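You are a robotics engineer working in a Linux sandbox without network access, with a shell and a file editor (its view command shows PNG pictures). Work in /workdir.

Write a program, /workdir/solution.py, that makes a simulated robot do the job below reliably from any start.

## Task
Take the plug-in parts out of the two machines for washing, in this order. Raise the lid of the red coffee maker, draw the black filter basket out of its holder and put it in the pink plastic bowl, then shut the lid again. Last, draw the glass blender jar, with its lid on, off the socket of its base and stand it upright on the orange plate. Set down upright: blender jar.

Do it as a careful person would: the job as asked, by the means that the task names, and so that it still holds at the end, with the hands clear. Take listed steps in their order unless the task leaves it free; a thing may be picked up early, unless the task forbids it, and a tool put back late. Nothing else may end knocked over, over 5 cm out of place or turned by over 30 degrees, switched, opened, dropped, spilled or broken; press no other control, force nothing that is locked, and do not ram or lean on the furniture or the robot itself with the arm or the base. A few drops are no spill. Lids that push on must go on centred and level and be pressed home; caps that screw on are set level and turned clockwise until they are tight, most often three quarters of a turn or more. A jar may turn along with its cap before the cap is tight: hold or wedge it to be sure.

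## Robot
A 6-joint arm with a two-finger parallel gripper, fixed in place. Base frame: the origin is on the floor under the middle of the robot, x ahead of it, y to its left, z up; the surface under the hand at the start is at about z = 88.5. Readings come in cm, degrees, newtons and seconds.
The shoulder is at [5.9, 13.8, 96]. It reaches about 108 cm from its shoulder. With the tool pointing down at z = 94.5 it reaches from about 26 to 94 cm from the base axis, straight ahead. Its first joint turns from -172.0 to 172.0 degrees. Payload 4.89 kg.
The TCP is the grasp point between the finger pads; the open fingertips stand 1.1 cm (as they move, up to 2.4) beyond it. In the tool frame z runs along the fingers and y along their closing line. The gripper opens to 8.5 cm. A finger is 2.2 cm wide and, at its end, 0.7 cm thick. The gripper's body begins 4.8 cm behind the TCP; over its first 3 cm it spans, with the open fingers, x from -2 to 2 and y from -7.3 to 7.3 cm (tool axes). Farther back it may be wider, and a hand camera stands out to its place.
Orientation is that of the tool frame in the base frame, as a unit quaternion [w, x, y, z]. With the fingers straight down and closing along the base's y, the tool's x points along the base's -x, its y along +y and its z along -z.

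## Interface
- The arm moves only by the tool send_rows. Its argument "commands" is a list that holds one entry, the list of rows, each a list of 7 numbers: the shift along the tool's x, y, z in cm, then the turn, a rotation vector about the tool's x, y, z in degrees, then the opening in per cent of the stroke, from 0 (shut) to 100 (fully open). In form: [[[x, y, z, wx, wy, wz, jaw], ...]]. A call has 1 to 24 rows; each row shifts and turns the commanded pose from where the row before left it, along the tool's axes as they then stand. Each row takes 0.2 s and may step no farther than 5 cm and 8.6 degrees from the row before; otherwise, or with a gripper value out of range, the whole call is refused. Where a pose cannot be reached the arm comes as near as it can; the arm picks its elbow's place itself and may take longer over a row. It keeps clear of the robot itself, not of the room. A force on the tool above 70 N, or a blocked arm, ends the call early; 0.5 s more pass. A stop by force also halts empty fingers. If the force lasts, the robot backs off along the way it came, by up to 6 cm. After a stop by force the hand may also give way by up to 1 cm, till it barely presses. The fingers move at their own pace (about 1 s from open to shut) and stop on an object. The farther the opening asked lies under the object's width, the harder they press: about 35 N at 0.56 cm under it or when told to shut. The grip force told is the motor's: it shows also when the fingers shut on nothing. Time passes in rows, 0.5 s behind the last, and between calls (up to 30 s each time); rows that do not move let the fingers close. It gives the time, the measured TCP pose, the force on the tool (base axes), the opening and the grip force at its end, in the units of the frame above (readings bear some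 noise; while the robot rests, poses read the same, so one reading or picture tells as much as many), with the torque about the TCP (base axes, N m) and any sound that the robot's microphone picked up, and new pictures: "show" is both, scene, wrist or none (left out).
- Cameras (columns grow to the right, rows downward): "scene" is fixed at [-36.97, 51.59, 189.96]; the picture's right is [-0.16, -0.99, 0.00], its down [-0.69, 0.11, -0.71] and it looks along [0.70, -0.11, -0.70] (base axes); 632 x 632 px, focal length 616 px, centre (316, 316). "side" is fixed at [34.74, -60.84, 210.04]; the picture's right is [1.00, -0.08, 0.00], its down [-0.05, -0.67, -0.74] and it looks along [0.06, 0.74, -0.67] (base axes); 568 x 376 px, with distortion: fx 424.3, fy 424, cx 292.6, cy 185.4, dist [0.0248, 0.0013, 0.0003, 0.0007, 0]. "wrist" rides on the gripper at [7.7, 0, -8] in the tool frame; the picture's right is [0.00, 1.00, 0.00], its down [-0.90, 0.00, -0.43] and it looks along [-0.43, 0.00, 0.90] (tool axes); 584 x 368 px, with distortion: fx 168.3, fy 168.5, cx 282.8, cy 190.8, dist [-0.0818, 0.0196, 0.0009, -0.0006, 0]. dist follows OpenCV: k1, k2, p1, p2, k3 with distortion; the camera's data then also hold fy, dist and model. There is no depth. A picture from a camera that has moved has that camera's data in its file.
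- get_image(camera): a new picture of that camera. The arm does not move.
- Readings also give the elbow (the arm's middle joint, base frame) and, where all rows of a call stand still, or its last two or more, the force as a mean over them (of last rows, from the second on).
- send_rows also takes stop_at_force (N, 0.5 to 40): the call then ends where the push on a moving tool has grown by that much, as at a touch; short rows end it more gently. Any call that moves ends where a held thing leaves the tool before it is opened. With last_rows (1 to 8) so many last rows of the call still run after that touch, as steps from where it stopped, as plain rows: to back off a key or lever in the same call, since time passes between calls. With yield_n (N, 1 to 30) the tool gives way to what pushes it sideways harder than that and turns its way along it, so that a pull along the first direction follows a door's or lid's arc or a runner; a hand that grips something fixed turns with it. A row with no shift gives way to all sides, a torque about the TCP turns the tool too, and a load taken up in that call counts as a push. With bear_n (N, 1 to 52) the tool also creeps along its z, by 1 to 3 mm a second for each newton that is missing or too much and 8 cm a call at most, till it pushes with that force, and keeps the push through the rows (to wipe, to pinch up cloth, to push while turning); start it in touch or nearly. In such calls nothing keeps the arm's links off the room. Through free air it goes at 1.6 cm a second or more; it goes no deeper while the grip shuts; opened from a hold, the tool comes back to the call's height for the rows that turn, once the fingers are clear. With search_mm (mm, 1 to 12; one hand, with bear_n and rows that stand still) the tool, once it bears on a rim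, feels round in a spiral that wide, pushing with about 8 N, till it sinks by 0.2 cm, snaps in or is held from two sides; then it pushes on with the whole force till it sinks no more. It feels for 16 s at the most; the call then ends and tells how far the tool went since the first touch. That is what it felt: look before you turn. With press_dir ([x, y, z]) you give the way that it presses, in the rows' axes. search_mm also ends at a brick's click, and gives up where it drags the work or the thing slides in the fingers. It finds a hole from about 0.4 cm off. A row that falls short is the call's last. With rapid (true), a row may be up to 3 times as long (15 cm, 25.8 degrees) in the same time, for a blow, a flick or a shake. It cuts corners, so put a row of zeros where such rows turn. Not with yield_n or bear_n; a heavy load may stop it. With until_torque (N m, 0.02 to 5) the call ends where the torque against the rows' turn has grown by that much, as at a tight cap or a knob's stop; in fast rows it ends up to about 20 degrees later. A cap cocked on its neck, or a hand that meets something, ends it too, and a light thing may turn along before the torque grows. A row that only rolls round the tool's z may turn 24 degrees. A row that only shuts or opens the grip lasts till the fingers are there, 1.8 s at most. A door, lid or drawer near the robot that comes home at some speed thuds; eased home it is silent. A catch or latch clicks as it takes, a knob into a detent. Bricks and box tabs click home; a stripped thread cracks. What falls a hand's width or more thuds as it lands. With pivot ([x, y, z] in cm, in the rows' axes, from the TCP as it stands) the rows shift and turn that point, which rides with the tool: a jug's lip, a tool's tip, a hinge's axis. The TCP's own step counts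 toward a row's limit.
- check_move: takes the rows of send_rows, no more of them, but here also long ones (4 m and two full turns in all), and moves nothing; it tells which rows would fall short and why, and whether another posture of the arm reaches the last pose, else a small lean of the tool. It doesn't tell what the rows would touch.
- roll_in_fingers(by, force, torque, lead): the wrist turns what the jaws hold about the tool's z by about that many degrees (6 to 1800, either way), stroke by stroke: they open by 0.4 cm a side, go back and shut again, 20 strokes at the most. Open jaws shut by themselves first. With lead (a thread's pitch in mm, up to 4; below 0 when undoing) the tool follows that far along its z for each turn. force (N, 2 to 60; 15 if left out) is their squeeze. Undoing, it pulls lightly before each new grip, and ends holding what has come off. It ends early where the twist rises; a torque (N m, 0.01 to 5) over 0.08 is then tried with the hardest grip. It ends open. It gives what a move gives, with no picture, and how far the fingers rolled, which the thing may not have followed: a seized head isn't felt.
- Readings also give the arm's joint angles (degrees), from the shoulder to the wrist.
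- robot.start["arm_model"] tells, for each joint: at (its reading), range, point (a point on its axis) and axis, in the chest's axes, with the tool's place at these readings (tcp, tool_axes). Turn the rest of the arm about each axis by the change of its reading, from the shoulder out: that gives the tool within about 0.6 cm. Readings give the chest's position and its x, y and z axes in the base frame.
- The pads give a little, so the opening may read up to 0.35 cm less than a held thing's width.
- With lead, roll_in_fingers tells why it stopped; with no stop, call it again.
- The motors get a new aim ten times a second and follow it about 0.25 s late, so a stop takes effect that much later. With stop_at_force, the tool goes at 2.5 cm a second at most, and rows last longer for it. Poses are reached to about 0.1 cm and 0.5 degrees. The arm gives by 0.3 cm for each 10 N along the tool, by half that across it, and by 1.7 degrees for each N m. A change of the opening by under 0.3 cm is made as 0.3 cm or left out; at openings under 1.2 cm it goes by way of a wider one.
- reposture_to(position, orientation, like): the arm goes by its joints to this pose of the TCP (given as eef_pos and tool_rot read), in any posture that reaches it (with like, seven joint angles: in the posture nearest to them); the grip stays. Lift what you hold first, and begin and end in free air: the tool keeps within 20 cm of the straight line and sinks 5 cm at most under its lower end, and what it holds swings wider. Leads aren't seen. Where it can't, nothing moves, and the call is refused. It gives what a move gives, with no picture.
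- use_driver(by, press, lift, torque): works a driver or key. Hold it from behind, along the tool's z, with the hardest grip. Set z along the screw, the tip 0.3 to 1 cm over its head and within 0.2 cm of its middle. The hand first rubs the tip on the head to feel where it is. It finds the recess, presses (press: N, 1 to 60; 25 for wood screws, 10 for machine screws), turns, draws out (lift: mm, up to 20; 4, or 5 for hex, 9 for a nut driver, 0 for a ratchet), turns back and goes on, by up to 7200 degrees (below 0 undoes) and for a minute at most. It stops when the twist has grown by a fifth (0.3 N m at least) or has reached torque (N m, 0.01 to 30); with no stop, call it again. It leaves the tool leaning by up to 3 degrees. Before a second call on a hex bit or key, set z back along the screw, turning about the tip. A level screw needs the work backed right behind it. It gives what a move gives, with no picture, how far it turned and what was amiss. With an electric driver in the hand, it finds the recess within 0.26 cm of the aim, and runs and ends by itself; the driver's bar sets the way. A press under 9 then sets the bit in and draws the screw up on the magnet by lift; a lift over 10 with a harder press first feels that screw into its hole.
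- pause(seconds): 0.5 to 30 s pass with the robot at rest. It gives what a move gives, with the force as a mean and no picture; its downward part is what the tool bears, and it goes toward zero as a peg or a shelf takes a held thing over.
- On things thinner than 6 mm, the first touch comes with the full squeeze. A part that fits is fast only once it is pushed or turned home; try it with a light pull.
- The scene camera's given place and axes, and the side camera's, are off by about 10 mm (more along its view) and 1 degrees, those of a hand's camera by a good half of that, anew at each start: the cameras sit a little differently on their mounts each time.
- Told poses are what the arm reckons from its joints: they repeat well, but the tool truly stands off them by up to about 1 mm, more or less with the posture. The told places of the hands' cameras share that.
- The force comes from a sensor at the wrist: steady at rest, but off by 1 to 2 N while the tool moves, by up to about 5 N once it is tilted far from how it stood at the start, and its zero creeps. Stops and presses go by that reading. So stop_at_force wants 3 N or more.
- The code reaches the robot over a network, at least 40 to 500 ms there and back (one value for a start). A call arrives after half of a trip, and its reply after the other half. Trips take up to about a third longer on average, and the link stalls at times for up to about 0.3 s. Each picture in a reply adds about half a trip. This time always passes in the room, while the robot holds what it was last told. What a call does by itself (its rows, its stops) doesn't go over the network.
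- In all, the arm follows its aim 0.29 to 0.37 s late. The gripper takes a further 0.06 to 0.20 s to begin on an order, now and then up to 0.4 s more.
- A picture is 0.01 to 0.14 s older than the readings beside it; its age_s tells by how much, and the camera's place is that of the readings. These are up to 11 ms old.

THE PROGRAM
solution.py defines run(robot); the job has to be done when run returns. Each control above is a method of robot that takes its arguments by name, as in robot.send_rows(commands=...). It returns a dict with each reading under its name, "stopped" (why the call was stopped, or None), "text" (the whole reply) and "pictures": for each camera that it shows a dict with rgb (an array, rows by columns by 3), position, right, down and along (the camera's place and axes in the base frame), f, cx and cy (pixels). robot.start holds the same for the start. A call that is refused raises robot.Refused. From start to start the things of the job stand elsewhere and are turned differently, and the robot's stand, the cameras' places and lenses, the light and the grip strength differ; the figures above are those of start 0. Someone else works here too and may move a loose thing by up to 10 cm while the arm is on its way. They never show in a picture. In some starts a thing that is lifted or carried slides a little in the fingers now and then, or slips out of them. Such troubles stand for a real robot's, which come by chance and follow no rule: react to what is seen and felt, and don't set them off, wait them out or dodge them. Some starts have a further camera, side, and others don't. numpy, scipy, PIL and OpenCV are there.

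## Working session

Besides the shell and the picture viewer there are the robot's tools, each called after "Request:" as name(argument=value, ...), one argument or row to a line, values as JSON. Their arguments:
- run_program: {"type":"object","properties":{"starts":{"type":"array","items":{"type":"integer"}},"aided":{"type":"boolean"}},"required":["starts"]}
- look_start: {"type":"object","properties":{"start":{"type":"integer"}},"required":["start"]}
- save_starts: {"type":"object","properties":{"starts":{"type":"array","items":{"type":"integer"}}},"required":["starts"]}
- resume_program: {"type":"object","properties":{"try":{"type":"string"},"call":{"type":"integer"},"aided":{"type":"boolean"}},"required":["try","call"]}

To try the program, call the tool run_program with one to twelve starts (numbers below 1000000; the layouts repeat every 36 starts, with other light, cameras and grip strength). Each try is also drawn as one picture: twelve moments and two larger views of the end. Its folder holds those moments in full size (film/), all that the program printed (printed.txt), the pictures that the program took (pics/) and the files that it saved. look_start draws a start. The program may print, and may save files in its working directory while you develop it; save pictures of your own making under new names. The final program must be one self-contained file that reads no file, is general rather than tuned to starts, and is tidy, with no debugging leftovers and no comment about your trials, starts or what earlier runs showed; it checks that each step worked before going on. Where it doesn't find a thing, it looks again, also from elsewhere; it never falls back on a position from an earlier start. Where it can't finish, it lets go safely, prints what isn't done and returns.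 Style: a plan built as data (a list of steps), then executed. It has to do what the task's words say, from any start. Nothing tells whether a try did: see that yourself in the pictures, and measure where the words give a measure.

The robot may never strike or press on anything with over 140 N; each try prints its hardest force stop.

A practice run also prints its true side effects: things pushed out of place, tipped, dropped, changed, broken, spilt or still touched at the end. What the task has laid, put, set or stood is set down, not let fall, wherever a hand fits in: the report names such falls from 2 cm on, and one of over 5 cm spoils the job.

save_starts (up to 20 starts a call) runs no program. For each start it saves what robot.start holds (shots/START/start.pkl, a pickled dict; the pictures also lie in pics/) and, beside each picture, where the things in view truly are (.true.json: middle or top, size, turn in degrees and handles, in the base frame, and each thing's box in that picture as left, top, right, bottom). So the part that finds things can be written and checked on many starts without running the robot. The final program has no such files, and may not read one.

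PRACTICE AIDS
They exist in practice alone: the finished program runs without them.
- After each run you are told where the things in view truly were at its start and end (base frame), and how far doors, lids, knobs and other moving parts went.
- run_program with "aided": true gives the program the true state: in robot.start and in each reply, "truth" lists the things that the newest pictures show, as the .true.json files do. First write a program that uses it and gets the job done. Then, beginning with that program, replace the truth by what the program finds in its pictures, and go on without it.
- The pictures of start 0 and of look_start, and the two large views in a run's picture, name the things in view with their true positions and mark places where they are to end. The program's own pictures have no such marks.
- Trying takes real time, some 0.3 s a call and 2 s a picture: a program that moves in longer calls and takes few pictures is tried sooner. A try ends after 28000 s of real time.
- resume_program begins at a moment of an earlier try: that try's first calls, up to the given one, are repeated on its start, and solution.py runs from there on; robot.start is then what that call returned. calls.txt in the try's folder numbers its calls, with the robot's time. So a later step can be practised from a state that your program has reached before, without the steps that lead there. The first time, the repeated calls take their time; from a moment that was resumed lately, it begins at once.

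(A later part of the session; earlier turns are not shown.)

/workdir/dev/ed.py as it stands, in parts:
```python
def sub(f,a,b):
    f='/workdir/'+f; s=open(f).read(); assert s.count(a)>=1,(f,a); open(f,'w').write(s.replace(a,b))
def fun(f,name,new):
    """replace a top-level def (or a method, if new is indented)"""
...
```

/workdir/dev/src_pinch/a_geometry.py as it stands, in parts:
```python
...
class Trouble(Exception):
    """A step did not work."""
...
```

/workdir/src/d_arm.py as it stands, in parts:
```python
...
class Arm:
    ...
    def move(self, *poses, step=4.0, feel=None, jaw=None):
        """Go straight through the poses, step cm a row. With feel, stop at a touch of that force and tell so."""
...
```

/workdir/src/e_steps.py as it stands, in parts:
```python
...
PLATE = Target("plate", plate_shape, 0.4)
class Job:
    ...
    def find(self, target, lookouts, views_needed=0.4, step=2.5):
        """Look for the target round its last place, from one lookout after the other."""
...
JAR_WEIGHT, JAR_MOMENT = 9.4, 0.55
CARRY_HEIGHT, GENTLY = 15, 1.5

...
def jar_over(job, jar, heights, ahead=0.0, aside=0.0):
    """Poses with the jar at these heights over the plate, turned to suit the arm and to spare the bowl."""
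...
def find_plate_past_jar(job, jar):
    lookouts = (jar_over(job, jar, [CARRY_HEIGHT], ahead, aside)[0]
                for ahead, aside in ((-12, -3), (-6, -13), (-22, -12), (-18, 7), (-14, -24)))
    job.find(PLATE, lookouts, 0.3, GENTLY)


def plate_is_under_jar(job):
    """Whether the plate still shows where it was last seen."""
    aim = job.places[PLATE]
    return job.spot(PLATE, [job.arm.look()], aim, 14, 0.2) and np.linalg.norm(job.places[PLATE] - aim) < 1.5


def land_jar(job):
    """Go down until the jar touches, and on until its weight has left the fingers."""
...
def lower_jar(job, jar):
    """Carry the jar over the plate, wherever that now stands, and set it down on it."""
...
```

```bash
cd /workdir; sed -n '381,$p' src/e_steps.py
```

```text
    """Poses with the jar at these heights over the plate, turned to suit the arm and to spare the bowl."""
    def poses(swing):
        turned = jar.swung(swing)
        place = job.places[PLATE] + ahead * turned.forward + aside * unit(level(turned.axes[:, 0]))
        return [turned.tilted(CARRY_TILT if height > 5 else 0).at(place + (PLATE_FLOOR + height) * UP)
                for height in heights]

    def cost(swing):
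        way = poses(swing)
        wrist = way[-1].place - WRIST_BEHIND * way[-1].axes[:, 2]
        to_bowl = np.linalg.norm(level(wrist) - job.places[BOWL]) if min(heights) < 10 else np.inf
        turning = apart(job.arm.pose, way[0])[1]
        return job.arm.strain(*way) + 2 * max(30 - to_bowl, 0) + turning / 10

    return poses(min(range(-90, 46, 5), key=cost))


def find_plate_past_jar(job, jar):
    lookouts = (jar_over(job, jar, [CARRY_HEIGHT], ahead, aside)[0]
                for ahead, aside in ((-12, -3), (-6, -13), (-22, -12), (-18, 7), (-14, -24)))
    job.find(PLATE, lookouts, 0.3, GENTLY)


def plate_is_under_jar(job):
    """Whether the plate still shows where it was last seen."""
    aim = job.places[PLATE]
    return job.spot(PLATE, [job.arm.look()], aim, 14, 0.2) and np.linalg.norm(job.places[PLATE] - aim) < 1.5


def land_jar(job):
    """Go down until the jar touches, and on until its weight has left the fingers."""
    arm = job.arm
    hanging = check_jar_hangs(job)
    lowest = COUNTER + HOOK_Z - JAR_FOOT_Z - 0.5
    arm.move(Pose(level(arm.pose.place) + lowest * UP, arm.pose.axes), step=0.25, feel=5)
    while arm.weigh() - hanging < 0.8 * JAR_WEIGHT and arm.pose.place[2] > lowest:
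        arm.move(arm.shifted(-0.2 * UP))


def lower_jar(job, jar):
    """Carry the jar over the plate, wherever that now stands, and set it down on it."""
    arm = job.arm
    for _ in range(4):
        find_plate_past_jar(job, jar)
        high, low, _ = jar_over(job, jar, [CARRY_HEIGHT, 3, 0])
        arm.move(high, step=GENTLY)
        arm.move(low, step=1)
        if plate_is_under_jar(job):
            land_jar(job)
            if plate_is_under_jar(job):
                return
            arm.move(low, step=0.4)
        arm.move(high, step=GENTLY)
    raise Trouble("the plate does not stay under the jar")


def leave_handle(job):
    """Bring the fingers together and draw them out of the standing jar's handle."""
    arm = job.arm
    job.let_go = slide_out_of_handle
    forward = unit(level(arm.pose.axes[:, 2]))
    upright = tool_axes(bearing(forward), HOOK_PITCH, roll_of(arm.pose.axes) * (90 - FREE_LEAN))
    arm.move(Pose(arm.pose.place - 0.2 * UP - 0.6 * forward, upright), step=0.3, feel=6)
    slide_out_of_handle(job)


def slide_out_of_handle(job):
    arm = job.arm
    arm.grip(SLIM_JAW)
    forward, outward = (unit(level(arm.pose.axes[:, i])) for i in (2, 0))
    out = arm.shifted(-5 * forward)
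    for nudge in (0.3, -0.6, 0.3):
        if not arm.move(out, step=0.4, feel=4):
            job.let_go = None
            arm.move(arm.shifted(6 * outward + 4 * UP), step=1, feel=5)
            return
        arm.move(arm.shifted(0.2 * forward + nudge * outward), step=0.3)
        out = Pose(out.place + nudge * outward, out.axes)
    raise Trouble("the fingers do not come out of the jar's handle")


def put_jar_aside(job):
    arm = job.arm
    upright = tool_axes(bearing(arm.pose.axes[:, 2]), HOOK_PITCH, roll_of(arm.pose.axes) * (90 - LOADED_LEAN))
    arm.move(Pose(arm.pose.place, upright), step=1)
    land_jar(job)
    leave_handle(job)


def move_jar(job):
    lower_jar(job, draw_jar(job))
    leave_handle(job)


def jar_is_on_plate(job):
    """Rise beside the jar and look at it and the plate from where the arm gets easily."""
    arm, plate, views = job.arm, job.places[PLATE], []
    yaw = bearing(arm.pose.axes[:, 2])
    arm.move(Pose(level(arm.pose.place) + 10 * heading(yaw) + 122 * UP,
                  tool_axes(yaw, 65, roll_of(arm.pose.axes) * 87)), step=2.5)
    lookouts = [facing(plate, job.bearing_of(plate) + swing, 18, 123, 48) for swing in range(-90, 31, 20)]
    for pose in sorted(lookouts, key=lambda pose: arm.strain(pose) + apart(arm.pose, pose)[0] / 5)[:3]:
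        views.append(arm.look(pose, jaw=100))
        jar, fit = locate(standing_jar_shape, views, plate, 2)
        if fit > 0.3 and job.spot(PLATE, views, plate, 8, 0.4):
            return np.linalg.norm(jar - job.places[PLATE]) < PLATE_RADIUS - COLLAR_RADIUS
    return False
```

```bash
cd /workdir; cat dev/mock2.py dev/harness.py dev/build.sh dev/ed.py dev/sh.py dev/lib.py; ls runs
```

```text
import lib,sys,json,glob,pickle,io,contextlib,numpy as np
from lib import *
from geo import layouts,hand
np.set_printoptions(precision=1,suppress=True,linewidth=170)
class FakeView:
    def __init__(s,*a): pass
    def shift(s,o): pass
class Mock:
    class Refused(Exception): pass
    def __init__(s,l,move=(0,0)):
        s.l=l; s.start=l['d']; s.k=Linkage(l['d']); s.q=s.k.zero.copy(); s.pose=s.k.tool; s.w=8.5; s.rec=[]; s.held=None; s.lid=8.8; s.down=0; s.hook=0; s.P=level(np.array(l['th']['plastic plate']['centre'])); s.n=0
        s.O=l['O']; s.J=l['W'](6.5,49,0); s.bar=s.J+9.4*heading(l['yaw']+108); s.cm=CoffeeMaker(s.O,l['yaw']+6); s.t=0
    def send_rows(s,commands,stop_at_force=None,show=None):
        stop=None; s.n+=1; f=sys._getframe(1); names=[]
        while f: names.append(f.f_code.co_name); f=f.f_back
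        who=[n for n in names if n not in('send','move','look','grip','weigh','find','<listcomp>','check_jar_hangs')][0]
        for r in commands[0]:
            assert np.linalg.norm(r[:3])<=5 and np.linalg.norm(r[3:6])<=8.6
            p=s.pose.place+s.pose.axes@r[:3]; R=s.pose.axes@Rotation.from_rotvec(r[3:6],degrees=True).as_matrix(); s.pose=Pose(p,R); s.t+=.2
            s.w=r[6]*.085
            if r[6]>0: s.held=None
            elif np.linalg.norm(p-s.O-118*UP)<1.5 and s.lid>70: s.held='b'
            if s.held: s.w=.57
            if r[6]==75 and (s.hook or np.linalg.norm(p-s.bar-117.4*UP)<3): s.hook=1
            else: s.hook=0
            if who=='raise_lid': s.lid=79.5
            if who=='pull_lid_forward': s.lid=43
            q=s.k.solve(s.pose,s.q); ok=q is not None
            if ok and (q[0]<-105 or (q[4]>151 and q[3]>243) or q[2]>160 or q[1]<np.interp(q[0],[25,30,35,45,75,120],[-60,-31,-21,-17,-15,3])): s.body=getattr(s,'body',set())|{(who,int(q[0]/3)*3,int(q[1]/3)*3)}
            dq=np.abs(q-s.q).max() if ok else 0; s.q=q if ok else s.q
            z=R[:,2]; top=max(p[2]-29.8*z[2]+3.9*np.hypot(*z[:2]),p[2]-24.2*z[2]+4)
            P=s.l['L'](hand(max(s.w/2,.0))@R.T+p); cyl=lambda x,y,r,h:np.hypot(np.maximum(np.hypot(P[:,0]-x,P[:,1]-y)-r,0),np.maximum(P[:,2]-h,0)).min()
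            Q=(P-[-4.5,61.5,114.3])@turn(UP,38); mw=np.min(np.linalg.norm(np.c_[np.maximum(-Q[:,0],0),np.maximum(-Q[:,1],0),np.maximum(Q[:,2],0)],axis=1))
            s.rec.append((who,[ok,dq,*s.q,top+1000*0,cyl(0,0,9,122.5 if s.lid>1 else 119.5),cyl(6.5,49,6.5,128.5),cyl(4,24.7,6,109),mw]))
            if stop_at_force and r[:3]@R[2]<0:
                if who=='shut_lid' and (p+R@[1.1,0,2.4])[2]<119.2: stop='force'; s.lid=0
                if s.held=='b' and p[2]<99.3: stop='force'
                if s.hook and p[2]<104.9 and who=='land_jar': stop='force'
            if stop: break
        hang=s.hook and s.pose.place[2]>104.9 and (s.pose.place[2]>117.8 or np.linalg.norm(level(s.pose.place)-s.bar)>5)
        x,y,z,w=Rotation.from_matrix(s.pose.axes).as_quat(); q=s.q
        return {'eef_pos':s.pose.place.tolist(),'tool_rot':[w,x,y,z],'wrist_force':[0,0,-9.4*hang],'moment':(.55*hang*s.pose.axes[:,2]).tolist(),'width':s.w,'joint angles':[q[0],q[1],0,*q[2:]],'stopped':stop,'text':'','pictures':{'wrist':None}}
def trial(l,shift=np.zeros(3)):
    m=Mock(l); tc=lambda n:level(np.array(l['th'][n]['centre']))+turn(UP,l['yaw'])@shift
    def locate(shape,views,mid,reach,need=1):
        n=shape.__name__
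        return {'holder_shape':m.O,'blender_shape':m.J,'bowl_shape':tc('plastic bowl'),'filled_bowl_shape':tc('plastic bowl'),'basket_shape':tc('plastic bowl')}.get(n,tc('plastic plate')),.9
    lib.locate=locate; lib.View=FakeView; lib.mount_offset=lambda v:np.zeros(6); lib.logo_side=lambda v,a:(l['yaw']+186,1); lib.handle_side=lambda v,a:(l['yaw']+108,1)
    lib.bail_lie=lambda v,a:((l['yaw']+96)%180,1); lib.bar_fit=lambda v,b:1-np.linalg.norm(b-m.bar,axis=1)
    lib.CoffeeMaker.raised_lid=lambda s,v:(m.lid,0,1. if m.lid>25 else 0)
    out=io.StringIO()
    with contextlib.redirect_stdout(out): lib.run(m)
    return m,[x for x in out.getvalue().split('\n') if x and not x.startswith('Done')]
if __name__=='__main__':
    Ls=layouts(); A={}; sh=np.array([*map(float,sys.argv[1:3]),0.]) if len(sys.argv)>2 else np.zeros(3)
    for l in Ls:
        m,msg=trial(l,sh); bad=sorted({w for w,r in m.rec if not r[0]})
        if msg or bad or hasattr(m,'body'): print(l['s'],bad,msg[:3],list(getattr(m,'body',[]))[:4])
        for w,r in m.rec: A.setdefault(w,[]).append(r+[l['s']])
    print('calls',m.n,'t',m.t); print('%22s'%'','dq, q1 q2 q3 q4 q5 q6 ranges, top, clear cm/blender/moka/microwave')
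    for w,r in A.items():
        r=np.array(r,float); print('%22s'%w,'%3.0f'%r[:,1].max(),' '.join('%4.0f..%-4.0f'%(r[:,i].min(),r[:,i].max()) for i in range(2,8)),'%.1f'%r[:,8].max(),r[:,9:13].min(0))


# ================================================================ practice harness
import pickle as _pickle, sys as _sys
_TRACE = []
def _where():
    f, names = _sys._getframe(2), []
    while f:
        n = f.f_code.co_name
        if n not in ('send', 'send_rows', 'run', '_run', 'carry_out', '<lambda>', '<module>', 'wrapped', '<listcomp>') and f.f_globals is globals(): names.append(n if len(names) else n); last = f
        f = f.f_back
    return '<'.join(names[:3])
def _fmt(x):
    if isinstance(x, (tuple, list)): return '(' + ' '.join(_fmt(y) for y in x) + ')'
    if isinstance(x, np.ndarray): return '[' + ' '.join('%.2f' % y for y in x.ravel()) + ']'
    return '%.2f' % x if isinstance(x, (float, np.floating)) else str(x)
def _wrap(fn, name):
    def wrapped(*a, **k):
        out = fn(*a, **k)
        _TRACE.append('      = %s %s %s' % (name, getattr(a[0], '__name__', ''), _fmt(out)))
        return out
    return wrapped
for _n in ('locate', 'logo_side', 'handle_side', 'bail_lie', 'mount_offset', 'peak_bar'):
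    if _n in globals(): globals()[_n] = _wrap(globals()[_n], _n)
CoffeeMaker.raised_lid = _wrap(CoffeeMaker.raised_lid, 'lid')
class _Spy:
    def __init__(s, robot):
        s.robot, s.start, s.Refused, s.log, s.n, s.last = robot, robot.start, robot.Refused, [], 0, {}
        s.truth(robot.start)
    def truth(s, r):
        for t in r.get('truth') or []:
            key = {k: t[k] for k in ('centre', 'yaw', 'tilt', 'now') if k in t}
            if t['name'] in ('plastic bowl', 'plastic plate', 'filter basket', 'blender jar', 'blender base', 'coffee maker', 'coffee maker lid', 'blender lid') and s.last.get(t['name']) != key:
                s.last[t['name']] = key; _TRACE.append('      TRUE %s %s' % (t['name'], ' '.join(str(v) for v in key.values())))
    def note(s, r, k):
        s.n += 1; w = _where(); q = np.array(r['joint angles'])[JOINTS].round().astype(int)
        heard = [l for l in r['text'].split('\n') if 'sound' in l or 'heard' in l or 'out of reach' in l]
        _TRACE.append('%d %.0fs %s p%s F%s M%s w%.2f q%s %s %s %s' % (s.n, r['t'], w, r['eef_pos'], r.get('mean force') or r['wrist_force'], r['moment'], r['width'], q.tolist(), 'feel%s' % k['stop_at_force'] if 'stop_at_force' in k else '', (r['stopped'] or '')[:60], ' '.join(heard)))
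        if r.get('pictures'): s.log.append(dict(tag=str(s.n), where=w, r=dict(r))); s.truth(r)
        return r
    def send_rows(s, **k): return s.note(s.robot.send_rows(**k), k)
    def get_image(s, **k): return s.note(s.robot.get_image(**k), k)
    def __getattr__(s, n): return getattr(s.robot, n)
_run = run
def run(robot):
    spy = _Spy(robot)
    try: _run(spy)
    finally:
        open('trace.txt', 'w').write('\n'.join(_TRACE).replace(', ', ' ') + '\n'); _pickle.dump(spy.log, open('log.pkl', 'wb'))
#!/bin/bash
cd /workdir
if [ "$1" = final ]; then cat src/[a-z]_*.py > solution.py; else cat src/[a-z]_*.py dev/harness.py > solution.py; fi
python -c "import ast;ast.parse(open('solution.py').read())" && wc -l solution.py
def sub(f,a,b):
    f='/workdir/'+f; s=open(f).read(); assert s.count(a)>=1,(f,a); open(f,'w').write(s.replace(a,b))
def fun(f,name,new):
    """replace a top-level def (or a method, if new is indented)"""
    import re
    f='/workdir/'+f; s=open(f).read(); ind=re.match(' *',new).group()
    a=s.index('\n'+ind+'def '+name+'(')+1
    m=re.search(r'\n\n+(?= {0,%d}\S)'%len(ind),s[a:])
    b=a+m.start() if m else len(s.rstrip('\n'))
    open(f,'w').write(s[:a]+new.rstrip('\n')+s[b:])
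import sys
from lib import *
# usage: sh.py cols width run:tag,tag run:tag
cols,W=int(sys.argv[1]),int(sys.argv[2]); ims=[]
for spec in sys.argv[3:]:
    run,tags=spec.split(':'); L=pickle.load(open(glob.glob(f'/workdir/runs/*{run}')[0]+'/log.pkl','rb'))
    for t in tags.split(','):
        for e in L:
            if t==e['tag'] or (not t.isdigit() and t in e.get('where','')):
                for cam,p in e['r']['pictures'].items():
                    im=(255*(p['rgb']/255.)**.7).astype(np.uint8); im=up(im) if cam=='wrist' else im
                    im=cv2.resize(im,(W,int(W*im.shape[0]/im.shape[1])),interpolation=cv2.INTER_AREA if W<im.shape[1] else cv2.INTER_CUBIC)
                    cv2.putText(im,run.split('start')[-1]+':'+e['tag'],(3,14),0,.5,(255,255,0),1); ims.append(im)
tile(ims,cols)
import glob,pickle,sys,time,os
_src=''.join(open(f).read() for f in sorted(glob.glob('/workdir/src/[a-z]_*.py')))
exec(compile(_src,'src','exec'))
np.set_printoptions(precision=2,suppress=True,linewidth=160)
def load(run):
    L=pickle.load(open(glob.glob(f'/workdir/runs/*{run}')[0]+'/log.pkl','rb'))
    V={}; T={}
    for e in L:
        if 'wrist' in e['r']['pictures']:
            v=View(e['r']['pictures']['wrist']); v.r=e['r']; v.T={t['name']:t for t in e['r'].get('truth') or []}
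            tag=e['tag']
            while tag in V: tag+="'"
            V[tag]=v
            for k,t in v.T.items(): T.setdefault(k,t)
    return V,T
def loadcal(run,n=8):
    V,T=load(run); f=f'/tmp/cal_{run}.npy'
    if os.path.exists(f): off=np.load(f)
    else: off=mount_offset(list(V.values())[:n]); np.save(f,off)
    for v in V.values(): v.shift(off)
    return V,T
RUNS=['007_start0','007_start9','007_start10','007_start15']
def up(im): return np.ascontiguousarray(im[::-1,::-1])
def tile(ims,cols,path='/workdir/dev/m1.png'):
    ims=[im if im.ndim==3 else np.dstack([im]*3) for im in ims]
    h=max(i.shape[0] for i in ims)+2; w=max(i.shape[1] for i in ims)+2
    M=np.zeros((h*((len(ims)+cols-1)//cols),w*cols,3),np.uint8)
    for k,im in enumerate(ims): M[k//cols*h:k//cols*h+im.shape[0],k%cols*w:k%cols*w+im.shape[1]]=im
    cv2.imwrite(path,M[...,::-1])
def rgbat(v,P):
    uv=v.project(P).astype(np.float32); im=cv2.remap(v.rgb,uv[...,0],uv[...,1],cv2.INTER_CUBIC)
    return (255*(im/255.)**.7).astype(np.uint8)
002_start1
004_start1
005_start1
006_start1
007_start0
007_start10
007_start15
007_start9
008_start0
009_start0
009_start10
009_start20
009_start3
010_start20
011_start20
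012_start20
013_start0
013_start10
013_start20
013_start3
014_start3
015_start3
016_start3
017_start3
018_start3
019_start3
020_start9
021_start0
021_start15
021_start2
021_start3
021_start6
021_start9
022_start3
```

```bash
cd /workdir; cat dev/geo.py | head -60
```

```text
from base import *
import json,glob
np.set_printoptions(precision=1,suppress=True,linewidth=170)
def layouts(n=36):
    out=[]
    for s in range(n):
        d=pickle.load(open(f'../shots/{s}/start.pkl','rb')); th={}
        for f in glob.glob(f'../shots/{s}/pics/*.true.json'):
            for t in json.load(open(f))['things']: th[t['name']]=t
        b=th['filter basket']; yaw=b['yaw']+84; O=np.array(b['centre'])*[1,1,0]
        out.append(dict(s=s,d=d,th=th,yaw=yaw,O=O,W=(lambda O,yaw:(lambda x,y,z:O+Rz(yaw)@[x,y,z]))(O,yaw),L=(lambda O,yaw:(lambda P:(P-O)@Rz(yaw)))(O,yaw)))
    return out
def hand(h):
    e=1.1+np.sqrt(5.75**2-(h-.55)**2)-4.4; t=h/4.25
    prof=[(h+.8,e,1.1),(h+1.0,e-3.3,1.1),(h+3.2,e-5.0,1.7),(6.2+.6*t,-6.4-2.3*t,1.8),(3.8,-9,3.0),(3.8,-14,3.8)]
    P=[]
    for a,b in zip(prof,prof[1:]):
        for u in np.linspace(0,1,8):
            y,z,w=np.array(a)*(1-u)+np.array(b)*u
            P+=[(x,s*y,z) for x in(-w,0,w) for s in(-1,1)]
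    P+=[(x,y,z) for x in (6.5,9.9) for y in(-1.6,1.6) for z in(-8,-10,-11.6)]+[(-5.8,y,z) for y in(-2,2) for z in(-8,-12)]
    return np.array(P)
if __name__=='__main__':
  J=np.array([6.5,49,0]); bar=J+9.4*Rz(108)[:,0]
  for pitch in (65,55,45,38):
    for dl in (0,10,20,30):
        row=[]
        for zg in (117,119):
            R=tool(18-dl,pitch); cj=9;cm=9
            for h,back in ((0.8,0),(1.4,0),(1.4,2),(1.4,4)):
                P=hand(h)@R.T+bar+[0,0,zg]-(0.5+back)*R[:,2]
                r=np.linalg.norm(P[:,:2]-J[:2],axis=1); z=P[:,2]
                cj=min(cj,np.min(np.hypot(np.maximum(z-126.3,0),np.maximum(r-np.where(z>125,6.5,4.45+(z-106)*.074),0))))
                Q=(P-[-4.5,61.5,114.3])@Rz(38); cm=min(cm,np.min(np.linalg.norm(np.c_[np.maximum(-Q[:,0],0),np.maximum(-Q[:,1],0),np.maximum(Q[:,2],0)],axis=1)))
            row+=[cj,cm]
        print(pitch,dl,np.array(row))
  Ls=layouts()
  for pitch,dl in ((55,15),(45,20),(45,30),(38,25)):
    qs=[]
    for l in Ls:
        k=Kin(l['d']); R=tool(l['yaw']+18-dl,pitch); q,ok=k.ik(l['W'](*bar[:2],123),R,k.at,100); qs.append(np.r_[q,ok])
    qs=np.array(qs); print(pitch,dl,qs.min(0),qs.max(0))
```

```bash
cd /workdir/dev; cat > /tmp/e1.py <<'EOF'
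from ed import *
F='src/e_steps.py'
sub(F,'CARRY_HEIGHT, GENTLY = 15, 1.5','CARRY_HEIGHT, GENTLY = 12, 1.5')
fun(F,'find_plate_past_jar','''def find_plate_past_jar(job, jar):
    lookouts = (jar_over(job, jar, [CARRY_HEIGHT - 1], ahead, aside)[0]
                for ahead, aside in ((-9, -3), (-2, -12), (-18, -8), (-12, 9), (0, 0)))
    job.find(PLATE, lookouts, 0.3, GENTLY)
''')
sub(F,'CARRY_TILT if height > 5 else 0','CARRY_TILT if height >= CARRY_HEIGHT else 0')
fun(F,'lower_jar','''def lower_jar(job, jar):
    """Carry the jar over the plate, wherever that now stands, and set it down on it."""
    arm = job.arm
    for _ in range(4):
        high, low, _ = jar_over(job, jar, [CARRY_HEIGHT, 3, 0])
        arm.move(high, step=GENTLY)
        arm.move(low, step=1)
        if plate_is_under_jar(job):
            land_jar(job)
            if plate_is_under_jar(job):
                return
            arm.move(low, step=0.4)
        arm.move(high, step=GENTLY)
        with suppress(Trouble):
            find_plate_past_jar(job, jar)
    raise Trouble("the plate does not stay under the jar")
''')
EOF
PYTHONPATH=. python /tmp/e1.py; (python mock2.py > /tmp/m0.txt &  python mock2.py -5 0 > /tmp/m1.txt & python mock2.py 0 10 > /tmp/m2.txt & python mock2.py 0 -10 > /tmp/m3.txt & wait); cat /tmp/m0.txt; for i in 1 2 3; do echo -- $i; grep -E '^[0-9]|lower_jar|land_jar' /tmp/m$i.txt; done; nproc
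```

```text
calls 103 t 100.80000000000089
                       dq, q1 q2 q3 q4 q5 q6 ranges, top, clear cm/blender/moka/microwave
                survey  16  -79..19    -29..12     47..116    41..152    63..90    -75..17   173.4 [ 8.8 17.1 10.1 23.8]
  measure_coffee_maker  14 -105..41    -28..9      89..113   104..162    40..110   -61..16   150.2 [ 5.4 21.9 22.8 24.1]
             raise_lid  19  -98..27    -10..35     53..130   151..209    38..74    -33..-3   146.0 [ 0.  36.5 22.8 57.2]
               see_lid  13  -99..23    -17..25     70..112   143..187    34..69    -33..-4   147.5 [ 6.2 37.3 28.2 58. ]
           draw_basket  13  -98..26    -14..35     42..106   103..174    36..78    -37..71   151.3 [ 0.  34.4 19.2 53.3]
          lower_basket   9  -98..11    -35..16     73..137    71..155    46..114   -32..141  151.0 [ 7.7 32.2 18.5 40.1]
            leave_bail   3  -86..-14   -34..12    105..137    84..155    60..115   -35..143  130.4 [10.1 32.2 17.7 40.1]
     basket_is_in_bowl   7  -86..-15   -35..7      84..132    59..142    60..115   -35..143  147.8 [10.1 34.  19.7 41.4]
              shut_lid  13  -99..23    -30..26     68..120    65..199    38..119   -37..136  150.3 [ 0.  33.3 22.2 44.8]
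      pull_lid_forward   8  -94..24     -1..42     42..106   168..191    33..63    -10..-3   146.6 [ 3.9 36.7 27.9 58.4]
         look_at_plate  12  -95..61    -20..9      92..111    91..175    37..88    -31..-10  151.9 [10.1 22.1 19.6 25.5]
           measure_jar  11  -65..70    -14..24     65..104    95..160    34..109   -46..10   150.7 [15.9 13.3 19.9 20. ]
              hook_jar   7  -38..69     -2..54     49..116   156..209    74..106    15..87   148.9 [35.6  0.  18.8  2.9]
              draw_jar   4  -39..65     12..54     47..120   180..224    73..89     80..87   129.3 [35.5  0.  19.   2.7]
             lower_jar   4  -38..88      1..33     92..150   215..240    74..141    80..92   125.0 [19.3 11.2 18.9 12.7]
    plate_is_under_jar   0  -25..83      6..37    105..151   218..242    79..134    80..92   116.9 [19.3 17.2 20.2 12.7]
              land_jar   1  -25..83      6..37    105..151   218..242    79..134    80..92   116.9 [19.3 17.2 20.2 12.7]
          leave_handle   1  -25..84     14..37    106..152   222..243    78..135    81..97   113.8 [19.4 17.3 20.3 12.8]
   slide_out_of_handle   3  -24..98      9..36    107..154   219..244    76..151    84..105  117.6 [19.7 17.3 20.2 13.1]
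       jar_is_on_plate  14  -25..100   -17..38     32..142    51..224    89..147    83..131  147.9 [15.2 17.  16.9  9.1]
-- 1
2 [] [] [('jar_is_on_plate', 87, -9), ('jar_is_on_plate', 93, -9), ('jar_is_on_plate', 90, -12), ('jar_is_on_plate', 96, -6)]
9 [] [] [('slide_out_of_handle', -9, 9), ('slide_out_of_handle', -6, 9), ('slide_out_of_handle', -21, 9), ('slide_out_of_handle', -15, 9)]
             lower_jar   5  -38..93     -8..31     92..158   215..240    75..144    80..93   125.0 [23.3 11.3 20.5 13.7]
              land_jar   1  -23..87     -1..33    112..160   221..247    97..136    84..93   116.9 [23.3 22.1 24.2 16.6]
-- 2
             lower_jar   5  -38..91      2..40     92..147   212..239    74..143    80..93   125.0 [28.1 11.1 21.7  6.5]
              land_jar   1  -15..88      8..43     92..148   212..241    87..137    82..93   116.9 [28.1 21.4 21.6  6.5]
-- 3
             lower_jar   5  -42..78      0..31     92..151   215..240    75..144    80..93   125.0 [12.4 11.  16.7 14.3]
              land_jar   1  -42..74      6..32    116..152   223..243    79..136    81..93   116.9 [12.4 16.8 16.7 19.2]
2
```

```bash
cd /workdir; dev/build.sh
```

```text
1150 solution.py
```

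Request:
run_program(
  starts=[3,9,2,11],
  aided=true,
)

```text
start 3: the program ran to its end; ended at 312 s after 118 calls; force stops 0; side effects: pressed on corner doorR with the arm or base; picture: runs/023_start3/film.png
truly, at the start (base frame, cm): coffee maker lid middle [76.9, 44.1, 120.2], turned to 8.8 degrees (shut 0.0, open 82.0); filter basket middle [74.9, 41.7, 113.0], turned -39.0 degrees; plastic bowl middle [54.0, 11.0, 91.8], turned -103.0 degrees; blender jar middle [43.3, 81.8, 113.8], turned 153.0 degrees; plastic plate middle [21.6, 55.2, 89.5], turned -5.0 degrees
truly, at the end (base frame, cm): coffee maker lid middle [76.7, 44.0, 118.7], turned to -0.0 degrees (shut 0.0, open 82.0); filter basket middle [54.1, 11.0, 94.1], turned -37.0 degrees; plastic bowl middle [54.0, 11.0, 91.8], turned -103.0 degrees; blender jar middle [19.9, 55.7, 101.0], turned 157.0 degrees; plastic plate middle [21.6, 55.2, 89.5], turned -5.0 degrees; blender lid middle [21.6, 54.9, 113.6], turned -23.0 degrees; coffee cup middle [43.1, 68.4, 158.8], turned -54.0 degrees; coffee cup middle [31.6, 79.5, 158.8], turned -65.0 degrees; microwave power dial middle [22.9, 79.7, 106.3], turned to 0.0 degrees (shut 0.0, open 140.0); coffee cup middle [49.2, 77.4, 158.8], turned -68.0 degrees; coffee cup middle [40.5, 85.6, 158.8], turned -62.0 degrees; coffee cup middle [22.6, 88.1, 158.8], turned -54.0 degrees; microwave time dial middle [22.9, 79.6, 100.0], turned to -0.0 degrees (shut 0.0, open 240.0); strainer middle [61.8, 79.0, 119.1], turned -45.0 degrees; coffee cup middle [31.4, 95.0, 158.8], turned -75.0 degrees; blender dial middle [41.5, 74.2, 94.9], turned to 0.0 degrees (shut 0.0, open 120.0)
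truly, parts that move: coffee maker lid turns from 0 (shut) to 82 (open) degrees: 8.8 at the start, -0 to 79.3 on the way, -0 at the end; coffee maker switch slides from 0 (shut) to 3 (open) mm: -0 at the start, -0 to -0 on the way, -0 at the end; squeezer arm turns from 0 (shut) to 130 (open) degrees: 0 at the start, 0 to 0 on the way, 0 at the end; sandwich maker lid turns from 0 (shut) to 100 (open) degrees: -0 at the start, -0 to -0 on the way, -0 at the end; cutlery chest upper drawer slides from 0 (shut) to 380 (open) mm: 0 at the start, 0 to 0 on the way, 0 at the end; microwave power dial turns from 0 (shut) to 140 (open) degrees: 0 at the start, 0 to 0 on the way, 0 at the end; microwave time dial turns from 0 (shut) to 240 (open) degrees: -0 at the start, -0 to -0 on the way, -0 at the end; microwave start button slides from 0 (shut) to 3 (open) mm: -0 at the start, -0 to -0 on the way, -0 at the end
Done: find the machines, the bowl and the plate
Done: measure the coffee maker
Done: raise the coffee maker's lid
Done: put the filter basket in the bowl
Done: shut the coffee maker's lid
Done: find the plate again
stand the blender jar on the plate: the arm was stopped in row 11: the arm was blocked (hand on something outside); the commanded pose is now the measured one
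stand the blender jar on the plate: the blender jar is not to be seen
stand the blender jar on the plate: the blender jar is not to be seen
Not done: stand the blender jar on the plate

start 9: the program ran to its end; ended at 274 s after 105 calls; force stops 0; side effects: none; picture: runs/023_start9/film.png
truly, at the start (base frame, cm): coffee maker lid middle [44.1, -69.9, 120.2], turned to 8.8 degrees (shut 0.0, open 82.0); filter basket middle [41.7, -67.9, 113.0], turned -129.0 degrees; plastic bowl middle [14.4, -53.2, 91.8], turned 160.0 degrees; blender jar middle [81.8, -36.2, 113.8], turned 63.0 degrees; plastic plate middle [33.9, -21.8, 89.5], turned 138.0 degrees; microwave door middle [83.4, 4.7, 102.5], turned to 0.0 degrees (shut 0.0, open 95.0)
truly, at the end (base frame, cm): coffee maker lid middle [44.1, -69.7, 118.7], turned to -0.0 degrees (shut 0.0, open 82.0); filter basket middle [14.7, -52.9, 94.1], turned 133.0 degrees; plastic bowl middle [14.5, -53.1, 91.8], turned 160.0 degrees; blender jar middle [36.2, -21.5, 101.0], turned 21.0 degrees; plastic plate middle [33.9, -21.8, 89.5], turned 138.0 degrees; blender lid middle [34.5, -22.2, 113.6], turned -159.0 degrees; blender rotor middle [34.5, -22.2, 92.7], turned to 0.0 degrees (shut 0.0, open 360.0); microwave power dial middle [79.7, -15.9, 106.3], turned to 0.0 degrees (shut 0.0, open 140.0); microwave time dial middle [79.6, -15.8, 100.0], turned to -0.0 degrees (shut 0.0, open 240.0)
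truly, parts that move: coffee maker lid turns from 0 (shut) to 82 (open) degrees: 8.8 at the start, -0 to 79.4 on the way, -0 at the end; microwave door turns from 0 (shut) to 95 (open) degrees: 0 at the start, 0 to 0 on the way, 0 at the end; microwave power dial turns from 0 (shut) to 140 (open) degrees: 0 at the start, 0 to 0 on the way, 0 at the end; microwave time dial turns from 0 (shut) to 240 (open) degrees: -0 at the start, -0 to -0 on the way, -0 at the end; corner cupboard right door turns from 0 (shut) to 100 (open) degrees: 0 at the start, 0 to 0 on the way, 0 at the end; blender dial turns from 0 (shut) to 120 (open) degrees: 0 at the start, 0 to 0 on the way, 0 at the end; blender rotor turns from 0 (shut) to 360 (open) degrees: 0 at the start, 0 to 0 on the way, 0 at the end; microwave start button slides from 0 (shut) to 3 (open) mm: -0 at the start, -0 to -0 on the way, -0 at the end
Done: find the machines, the bowl and the plate
Done: measure the coffee maker
Done: raise the coffee maker's lid
Done: put the filter basket in the bowl
Done: shut the coffee maker's lid
Done: find the plate again
Done: stand the blender jar on the plate

start 2: the program ran to its end; ended at 255 s after 113 calls; force stops 0; side effects: none; picture: runs/023_start2/film.png
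truly, at the start (base frame, cm): coffee maker lid middle [73.4, 47.7, 120.2], turned to 8.8 degrees (shut 0.0, open 82.0); filter basket middle [71.4, 45.2, 113.0], turned -39.0 degrees; plastic bowl middle [39.5, 13.2, 91.8], turned -20.0 degrees; blender jar middle [39.7, 85.3, 113.8], turned 153.0 degrees; plastic plate middle [18.7, 41.5, 89.5], turned -45.0 degrees
truly, at the end (base frame, cm): coffee maker lid middle [73.3, 47.6, 118.7], turned to -0.0 degrees (shut 0.0, open 82.0); filter basket middle [39.6, 13.3, 94.1], turned 1.0 degrees; plastic bowl middle [39.5, 13.3, 91.8], turned -20.0 degrees; blender jar middle [17.6, 43.5, 101.0], turned 132.0 degrees; plastic plate middle [18.7, 41.5, 89.5], turned -45.0 degrees; blender lid middle [18.8, 42.1, 113.6], turned -48.0 degrees; blender rotor middle [18.9, 42.1, 92.7], turned to 0.0 degrees (shut 0.0, open 360.0); microwave power dial middle [19.4, 83.2, 106.3], turned to 0.0 degrees (shut 0.0, open 140.0); microwave door middle [-1.2, 86.9, 102.5], turned to 0.0 degrees (shut 0.0, open 95.0)
truly, parts that move: coffee maker lid turns from 0 (shut) to 82 (open) degrees: 8.8 at the start, -0 to 79.8 on the way, -0 at the end; coffee maker switch slides from 0 (shut) to 3 (open) mm: -0 at the start, -0 to -0 on the way, -0 at the end; squeezer arm turns from 0 (shut) to 130 (open) degrees: 0 at the start, 0 to 0 on the way, 0 at the end; sandwich maker lid turns from 0 (shut) to 100 (open) degrees: -0 at the start, -0 to -0 on the way, -0 at the end; cutlery chest upper drawer slides from 0 (shut) to 380 (open) mm: 0 at the start, 0 to 0 on the way, 0 at the end; microwave power dial turns from 0 (shut) to 140 (open) degrees: 0 at the start, 0 to 0 on the way, 0 at the end; microwave time dial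 turns from 0 (shut) to 240 (open) degrees: -0 at the start, -0 to -0 on the way, -0 at the end; microwave start button slides from 0 (shut) to 3 (open) mm: -0 at the start, -0 to -0 on the way, -0 at the end
Done: find the machines, the bowl and the plate
Done: measure the coffee maker
Done: raise the coffee maker's lid
Done: put the filter basket in the bowl
Done: shut the coffee maker's lid
Done: find the plate again
Done: stand the blender jar on the plate

start 11: the program ran to its end; ended at 254 s after 105 calls; force stops 0; side effects: none; picture: runs/023_start11/film.png
truly, at the start (base frame, cm): coffee maker lid middle [85.6, -23.2, 120.2], turned to 8.8 degrees (shut 0.0, open 82.0); filter basket middle [82.5, -23.5, 113.0], turned -84.0 degrees; plastic bowl middle [48.0, -23.6, 91.8], turned 4.0 degrees; blender jar middle [88.4, 27.3, 113.8], turned 108.0 degrees; plastic plate middle [42.9, 7.4, 89.5], turned -73.0 degrees; crockery cupboard middle door middle [53.1, -13.7, 178.5], turned to 70.0 degrees (shut 0.0, open 100.0)
truly, at the end (base frame, cm): coffee maker lid middle [85.4, -23.2, 118.7], turned to -0.0 degrees (shut 0.0, open 82.0); filter basket middle [47.8, -23.6, 94.1], turned -84.0 degrees; plastic bowl middle [48.0, -23.6, 91.8], turned 4.0 degrees; blender jar middle [44.2, 9.1, 101.0], turned 71.0 degrees; plastic plate middle [42.9, 7.4, 89.5], turned -73.0 degrees; blender lid middle [43.6, 7.4, 113.6], turned -109.0 degrees; blender rotor middle [43.6, 7.4, 92.7], turned to 0.0 degrees (shut 0.0, open 360.0); microwave power dial middle [72.5, 40.1, 106.3], turned to 0.0 degrees (shut 0.0, open 140.0); microwave time dial middle [72.5, 40.1, 100.0], turned to -0.0 degrees (shut 0.0, open 240.0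); microwave door middle [60.6, 57.3, 102.5], turned to 0.0 degrees (shut 0.0, open 95.0)
truly, parts that move: coffee maker lid turns from 0 (shut) to 82 (open) degrees: 8.8 at the start, -0 to 79.3 on the way, -0 at the end; crockery cupboard middle door turns from 0 (shut) to 100 (open) degrees: 70 at the start, 70 to 70 on the way, 70 at the end; microwave power dial turns from 0 (shut) to 140 (open) degrees: 0 at the start, 0 to 0 on the way, 0 at the end; microwave door turns from 0 (shut) to 95 (open) degrees: 0 at the start, 0 to 0 on the way, 0 at the end; microwave time dial turns from 0 (shut) to 240 (open) degrees: -0 at the start, -0 to -0 on the way, -0 at the end; corner cupboard right door turns from 0 (shut) to 100 (open) degrees: 0 at the start, 0 to 0 on the way, 0 at the end; microwave stop button slides from 0 (shut) to 3 (open) mm: -0 at the start, -0 to -0 on the way, -0 at the end; microwave start button slides from 0 (shut) to 3 (open) mm: -0 at the start, -0 to -0 on the way, -0 at the end
Done: find the machines, the bowl and the plate
Done: measure the coffee maker
Done: raise the coffee maker's lid
Done: put the filter basket in the bowl
Done: shut the coffee maker's lid
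Done: find the plate again
Done: stand the blender jar on the plate
```

```bash
cd /workdir; grep -n -E 'land_jar|leave_handle|slide_out|jar_is_on|plate_is_under|free_hand|measure_jar|locate standing' runs/023_start3/trace.txt | cut -c1-230 | tail -32; for s in 9 2 11; do echo; grep -A40 'leave_handle' runs/023_start$s/trace.txt | grep -v TRUE | cut -c1-200; done
```

```text
107:70 188s look<measure_jar<hook_jar p[45.46 59.77 133.06] F[-0.64 -0.75 0.59] M[-0.04 -0.06 -0.18] w8.47 q[29 10 82 136 37 -40]   
109:71 190s move<look<measure_jar p[37.69 62.62 133.01] F[-1.1 -1.2 0.1] M[0.05 -0.09 -0.19] w8.47 q[45 4 91 157 69 -11]   
110:72 192s look<measure_jar<hook_jar p[37.69 62.63 133.01] F[-0.78 -1.19 0.25] M[0.04 -0.07 -0.16] w8.47 q[45 4 91 157 69 -11]   
112:73 194s move<look<measure_jar p[30.75 67.21 132.98] F[-1.5 0.0 0.2] M[-0.04 -0.09 -0.23] w8.47 q[65 10 84 157 109 10]   
113:74 195s look<measure_jar<hook_jar p[30.76 67.21 132.99] F[-1.5 -0.02 0.42] M[-0.05 -0.05 -0.22] w8.47 q[65 10 84 157 109 10]   
136:92 247s look<plate_is_under_jar<lower_jar p[15.17 58.17 107.9] F[-2.16 0.5 -8.57] M[0.2 0.47 -0.4] w6.31 q[69 18 133 231 92 83]   
140:93 249s weigh<check_jar_hangs<land_jar p[15.17 58.17 107.9] F[-2.18 0.51 -8.59] M[0.18 0.47 -0.42] w6.31 q[69 18 133 231 92 83]   
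141:94 253s move<land_jar<lower_jar p[15.25 58.1 104.63] F[-0.7 0.3 -3.4] M[0.03 0.2 -0.42] w6.36 q[69 23 134 237 92 83] feel5 stopped in row 17: the force on the tool changed by as much  
142:95 255s weigh<land_jar<lower_jar p[15.24 58.12 104.63] F[-2.07 0.59 -4.61] M[0.14 0.47 -0.41] w6.36 q[69 23 134 237 92 83]   
143:96 256s move<land_jar<lower_jar p[15.22 58.06 104.62] F[-2.9 2.1 2.7] M[0.18 0.44 -0.41] w6.36 q[69 23 134 238 92 83]   
144:97 258s weigh<land_jar<lower_jar p[15.2 58.07 104.61] F[-2.78 1.82 3.23] M[0.08 0.4 -0.41] w6.36 q[69 23 134 237 92 83]   
145:98 259s look<plate_is_under_jar<lower_jar p[15.2 58.07 104.6] F[-2.64 1.62 3.16] M[0.11 0.38 -0.4] w6.36 q[69 23 134 237 92 83]   
149:99 262s move<leave_handle<move_jar p[15.02 57.47 104.38] F[-0.3 1.4 2.9] M[-0.08 -0.08 -0.53] w6.36 q[69 23 135 238 92 87] feel6  
150:100 264s grip<slide_out_of_handle<leave_handle p[15.03 57.55 104.34] F[-1.71 0.55 1.02] M[-0.09 -0.06 -0.45] w2.55 q[69 23 135 238 92 87]   
151:101 268s move<slide_out_of_handle<leave_handle p[13.07 52.9 104.3] F[-1.6 1.1 0.3] M[-0.09 -0.04 -0.39] w2.60 q[69 20 142 242 93 87] feel4  
152:102 272s move<slide_out_of_handle<leave_handle p[7.47 55.2 108.29] F[-2.0 0.6 0.4] M[-0.07 -0.05 -0.41] w2.60 q[81 15 136 231 104 89] feel5  
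153:103 274s move<jar_is_on_plate p[11.51 64.3 122.01] F[-1.1 -0.6 0.0] M[0.02 -0.09 -0.22] w2.55 q[77 3 110 177 100 92]   
154:104 279s move<look<jar_is_on_plate p[6.61 58.78 123.79] F[-2.9 1.5 -0.6] M[-0.2 -0.32 -0.13] w8.51 q[93 18 63 71 135 113]  stopped in row 11: the arm was blocked (hand on something ou 
155:105 283s move<measure_jar<hook_jar p[30.76 51.24 123.96] F[-0.9 -1.0 0.0] M[0.07 -0.11 -0.12] w8.51 q[45 -11 104 133 77 -15]   
156:106 285s move<look<measure_jar p[45.9 60.91 133.09] F[-0.9 -0.7 0.1] M[0.04 -0.09 -0.23] w8.51 q[30 12 80 135 38 -39]   
157:107 286s look<measure_jar<hook_jar p[45.88 60.93 133.05] F[-1.06 -0.34 0.28] M[-0.02 -0.08 -0.23] w8.51 q[30 12 80 136 38 -39]   
161:108 288s move<look<measure_jar p[37.8 62.46 132.99] F[-1.3 -0.6 0.3] M[0.01 -0.08 -0.24] w8.51 q[45 4 92 158 69 -11]   
162:109 290s look<measure_jar<hook_jar p[37.8 62.46 132.99] F[-1.06 -0.59 0.12] M[0.04 -0.08 -0.2] w8.51 q[45 4 92 158 69 -11]   
164:110 292s move<look<measure_jar p[30.84 67.16 132.92] F[-2.2 0.1 0.3] M[-0.05 -0.13 -0.3] w8.51 q[65 10 84 157 109 10]   
165:111 293s look<measure_jar<hook_jar p[30.85 67.15 132.94] F[-2.16 0.1 0.18] M[-0.02 -0.15 -0.29] w8.51 q[65 10 84 157 109 10]   
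169:112 301s move<measure_jar<hook_jar p[30.75 51.35 124.06] F[-0.8 -1.1 0.4] M[0.06 -0.07 -0.1] w8.51 q[45 -11 105 134 77 -14]   
170:113 303s move<look<measure_jar p[46.01 61.13 132.8] F[-0.5 -0.5 0.0] M[0.03 -0.05 -0.17] w8.51 q[30 12 79 134 38 -40]   
171:114 305s look<measure_jar<hook_jar p[46.0 61.15 132.79] F[-0.66 -0.66 0.31] M[0.0 -0.07 -0.2] w8.51 q[30 12 79 134 38 -40]   
173:115 307s move<look<measure_jar p[37.71 62.48 133.09] F[-1.2 -0.8 0.5] M[-0.01 -0.07 -0.22] w8.51 q[45 4 91 157 69 -11]   
174:116 308s look<measure_jar<hook_jar p[37.72 62.47 133.09] F[-1.03 -0.59 0.31] M[-0.01 -0.07 -0.22] w8.51 q[45 4 91 157 69 -11]   
176:117 310s move<look<measure_jar p[30.78 67.1 133.03] F[-1.6 0.0 -0.2] M[-0.01 -0.12 -0.24] w8.51 q[65 10 85 157 109 10]   
177:118 312s look<measure_jar<hook_jar p[30.82 67.09 133.0] F[-1.45 -0.16 0.35] M[-0.04 -0.08 -0.21] w8.51 q[65 10 85 157 109 10]   

99 257s move<leave_handle<move_jar p[40.72 -19.06 104.44] F[3.1 -3.5 1.3] M[0.32 0.1 -0.37] w6.36 q[-23 15 151 242 135 96] feel6  
100 259s grip<slide_out_of_handle<leave_handle p[40.72 -19.06 104.44] F[3.5 -3.24 1.14] M[0.27 0.09 -0.38] w2.56 q[-23 15 151 242 135 96]   
101 263s move<slide_out_of_handle<leave_handle p[38.89 -14.32 104.42] F[4.1 -2.7 1.5] M[0.32 0.14 -0.49] w2.56 q[-13 14 153 239 145 101] feel4  
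102 267s move<slide_out_of_handle<leave_handle p[44.51 -12.16 108.44] F[3.7 -2.8 1.3] M[0.28 0.13 -0.43] w2.56 q[-6 9 143 221 151 105] feel5  
103 269s move<jar_is_on_plate p[48.09 -21.51 121.94] F[2.9 -2.1 0.2] M[0.2 0.17 -0.32] w2.56 q[-25 -15 124 166 130 110]   
104 273s move<look<jar_is_on_plate p[45.04 -7.6 122.99] F[1.1 -2.0 -2.0] M[0.05 0.23 -0.2] w8.53 q[-8 2 80 53 130 131]   
105 274s look<jar_is_on_plate p[45.04 -7.6 122.99] F[1.15 -2.13 -1.91] M[0.07 0.27 -0.26] w8.53 q[-8 2 80 53 130 131]   
      = locate standing_jar_shape ([32.50 -24.32 0.00] 0.70)
      = locate plate_shape ([34.03 -21.80 0.00] 0.64)

107 238s move<leave_handle<move_jar p[13.88 46.94 104.35] F[-1.8 -1.0 2.0] M[0.09 -0.17 -0.33] w6.40 q[83 20 141 238 130 95] feel6  
108 240s grip<slide_out_of_handle<leave_handle p[13.87 46.95 104.35] F[-2.8 0.79 -0.09] M[0.15 -0.13 -0.36] w2.52 q[83 20 141 238 130 95]   
109 243s move<slide_out_of_handle<leave_handle p[10.2 43.57 104.32] F[-3.2 0.8 -0.3] M[0.16 -0.14 -0.37] w2.52 q[90 18 145 238 136 97] feel4  
110 246s move<slide_out_of_handle<leave_handle p[6.03 47.83 108.38] F[-3.1 0.9 -0.9] M[0.21 -0.18 -0.38] w2.52 q[97 15 135 223 143 100] feel5  
111 249s move<jar_is_on_plate p[13.45 54.58 121.98] F[-1.9 0.5 -0.7] M[0.15 -0.2 -0.21] w2.52 q[83 -4 116 170 126 107]   
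112 253s move<look<jar_is_on_plate p[1.48 47.08 122.92] F[-1.2 -0.2 0.8] M[0.11 -0.07 0.08] w8.52 q[99 10 72 56 132 126]   
113 255s look<jar_is_on_plate p[1.42 46.97 122.99] F[-1.23 -0.23 0.49] M[0.08 -0.12 0.07] w8.52 q[99 10 72 56 132 126]   
      = locate standing_jar_shape ([19.62 42.27 0.00] 0.71)
      = locate plate_shape ([18.68 41.92 0.00] 0.81)

99 237s move<leave_handle<move_jar p[45.48 14.1 104.34] F[3.1 1.3 2.5] M[-0.19 0.2 -0.48] w6.36 q[24 17 148 242 133 95] feel6  
100 239s grip<slide_out_of_handle<leave_handle p[45.48 14.09 104.34] F[4.03 2.52 0.78] M[-0.1 0.17 -0.44] w2.56 q[24 17 148 242 133 95]   
101 243s move<slide_out_of_handle<leave_handle p[40.82 15.71 104.4] F[4.4 3.4 0.4] M[-0.12 0.19 -0.58] w2.56 q[33 15 151 240 141 98] feel4  
102 246s move<slide_out_of_handle<leave_handle p[42.8 21.33 108.42] F[4.5 3.1 -0.4] M[-0.14 0.11 -0.53] w2.56 q[40 11 141 223 148 102] feel5  
103 249s move<jar_is_on_plate p[52.17 17.9 121.92] F[3.1 2.9 0.3] M[-0.2 0.29 -0.42] w2.56 q[23 -12 122 168 128 109]   
104 252s move<look<jar_is_on_plate p[39.52 25.13 123.05] F[2.4 2.2 0.9] M[-0.15 0.25 -0.26] w8.53 q[40 4 78 54 131 130]   
105 254s look<jar_is_on_plate p[39.53 25.13 123.02] F[2.2 2.33 0.7] M[-0.14 0.23 -0.23] w8.53 q[40 4 78 54 131 130]   
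      = locate standing_jar_shape ([44.03 7.75 0.00] 0.70)
      = locate plate_shape ([43.11 7.22 0.00] 0.63)
```

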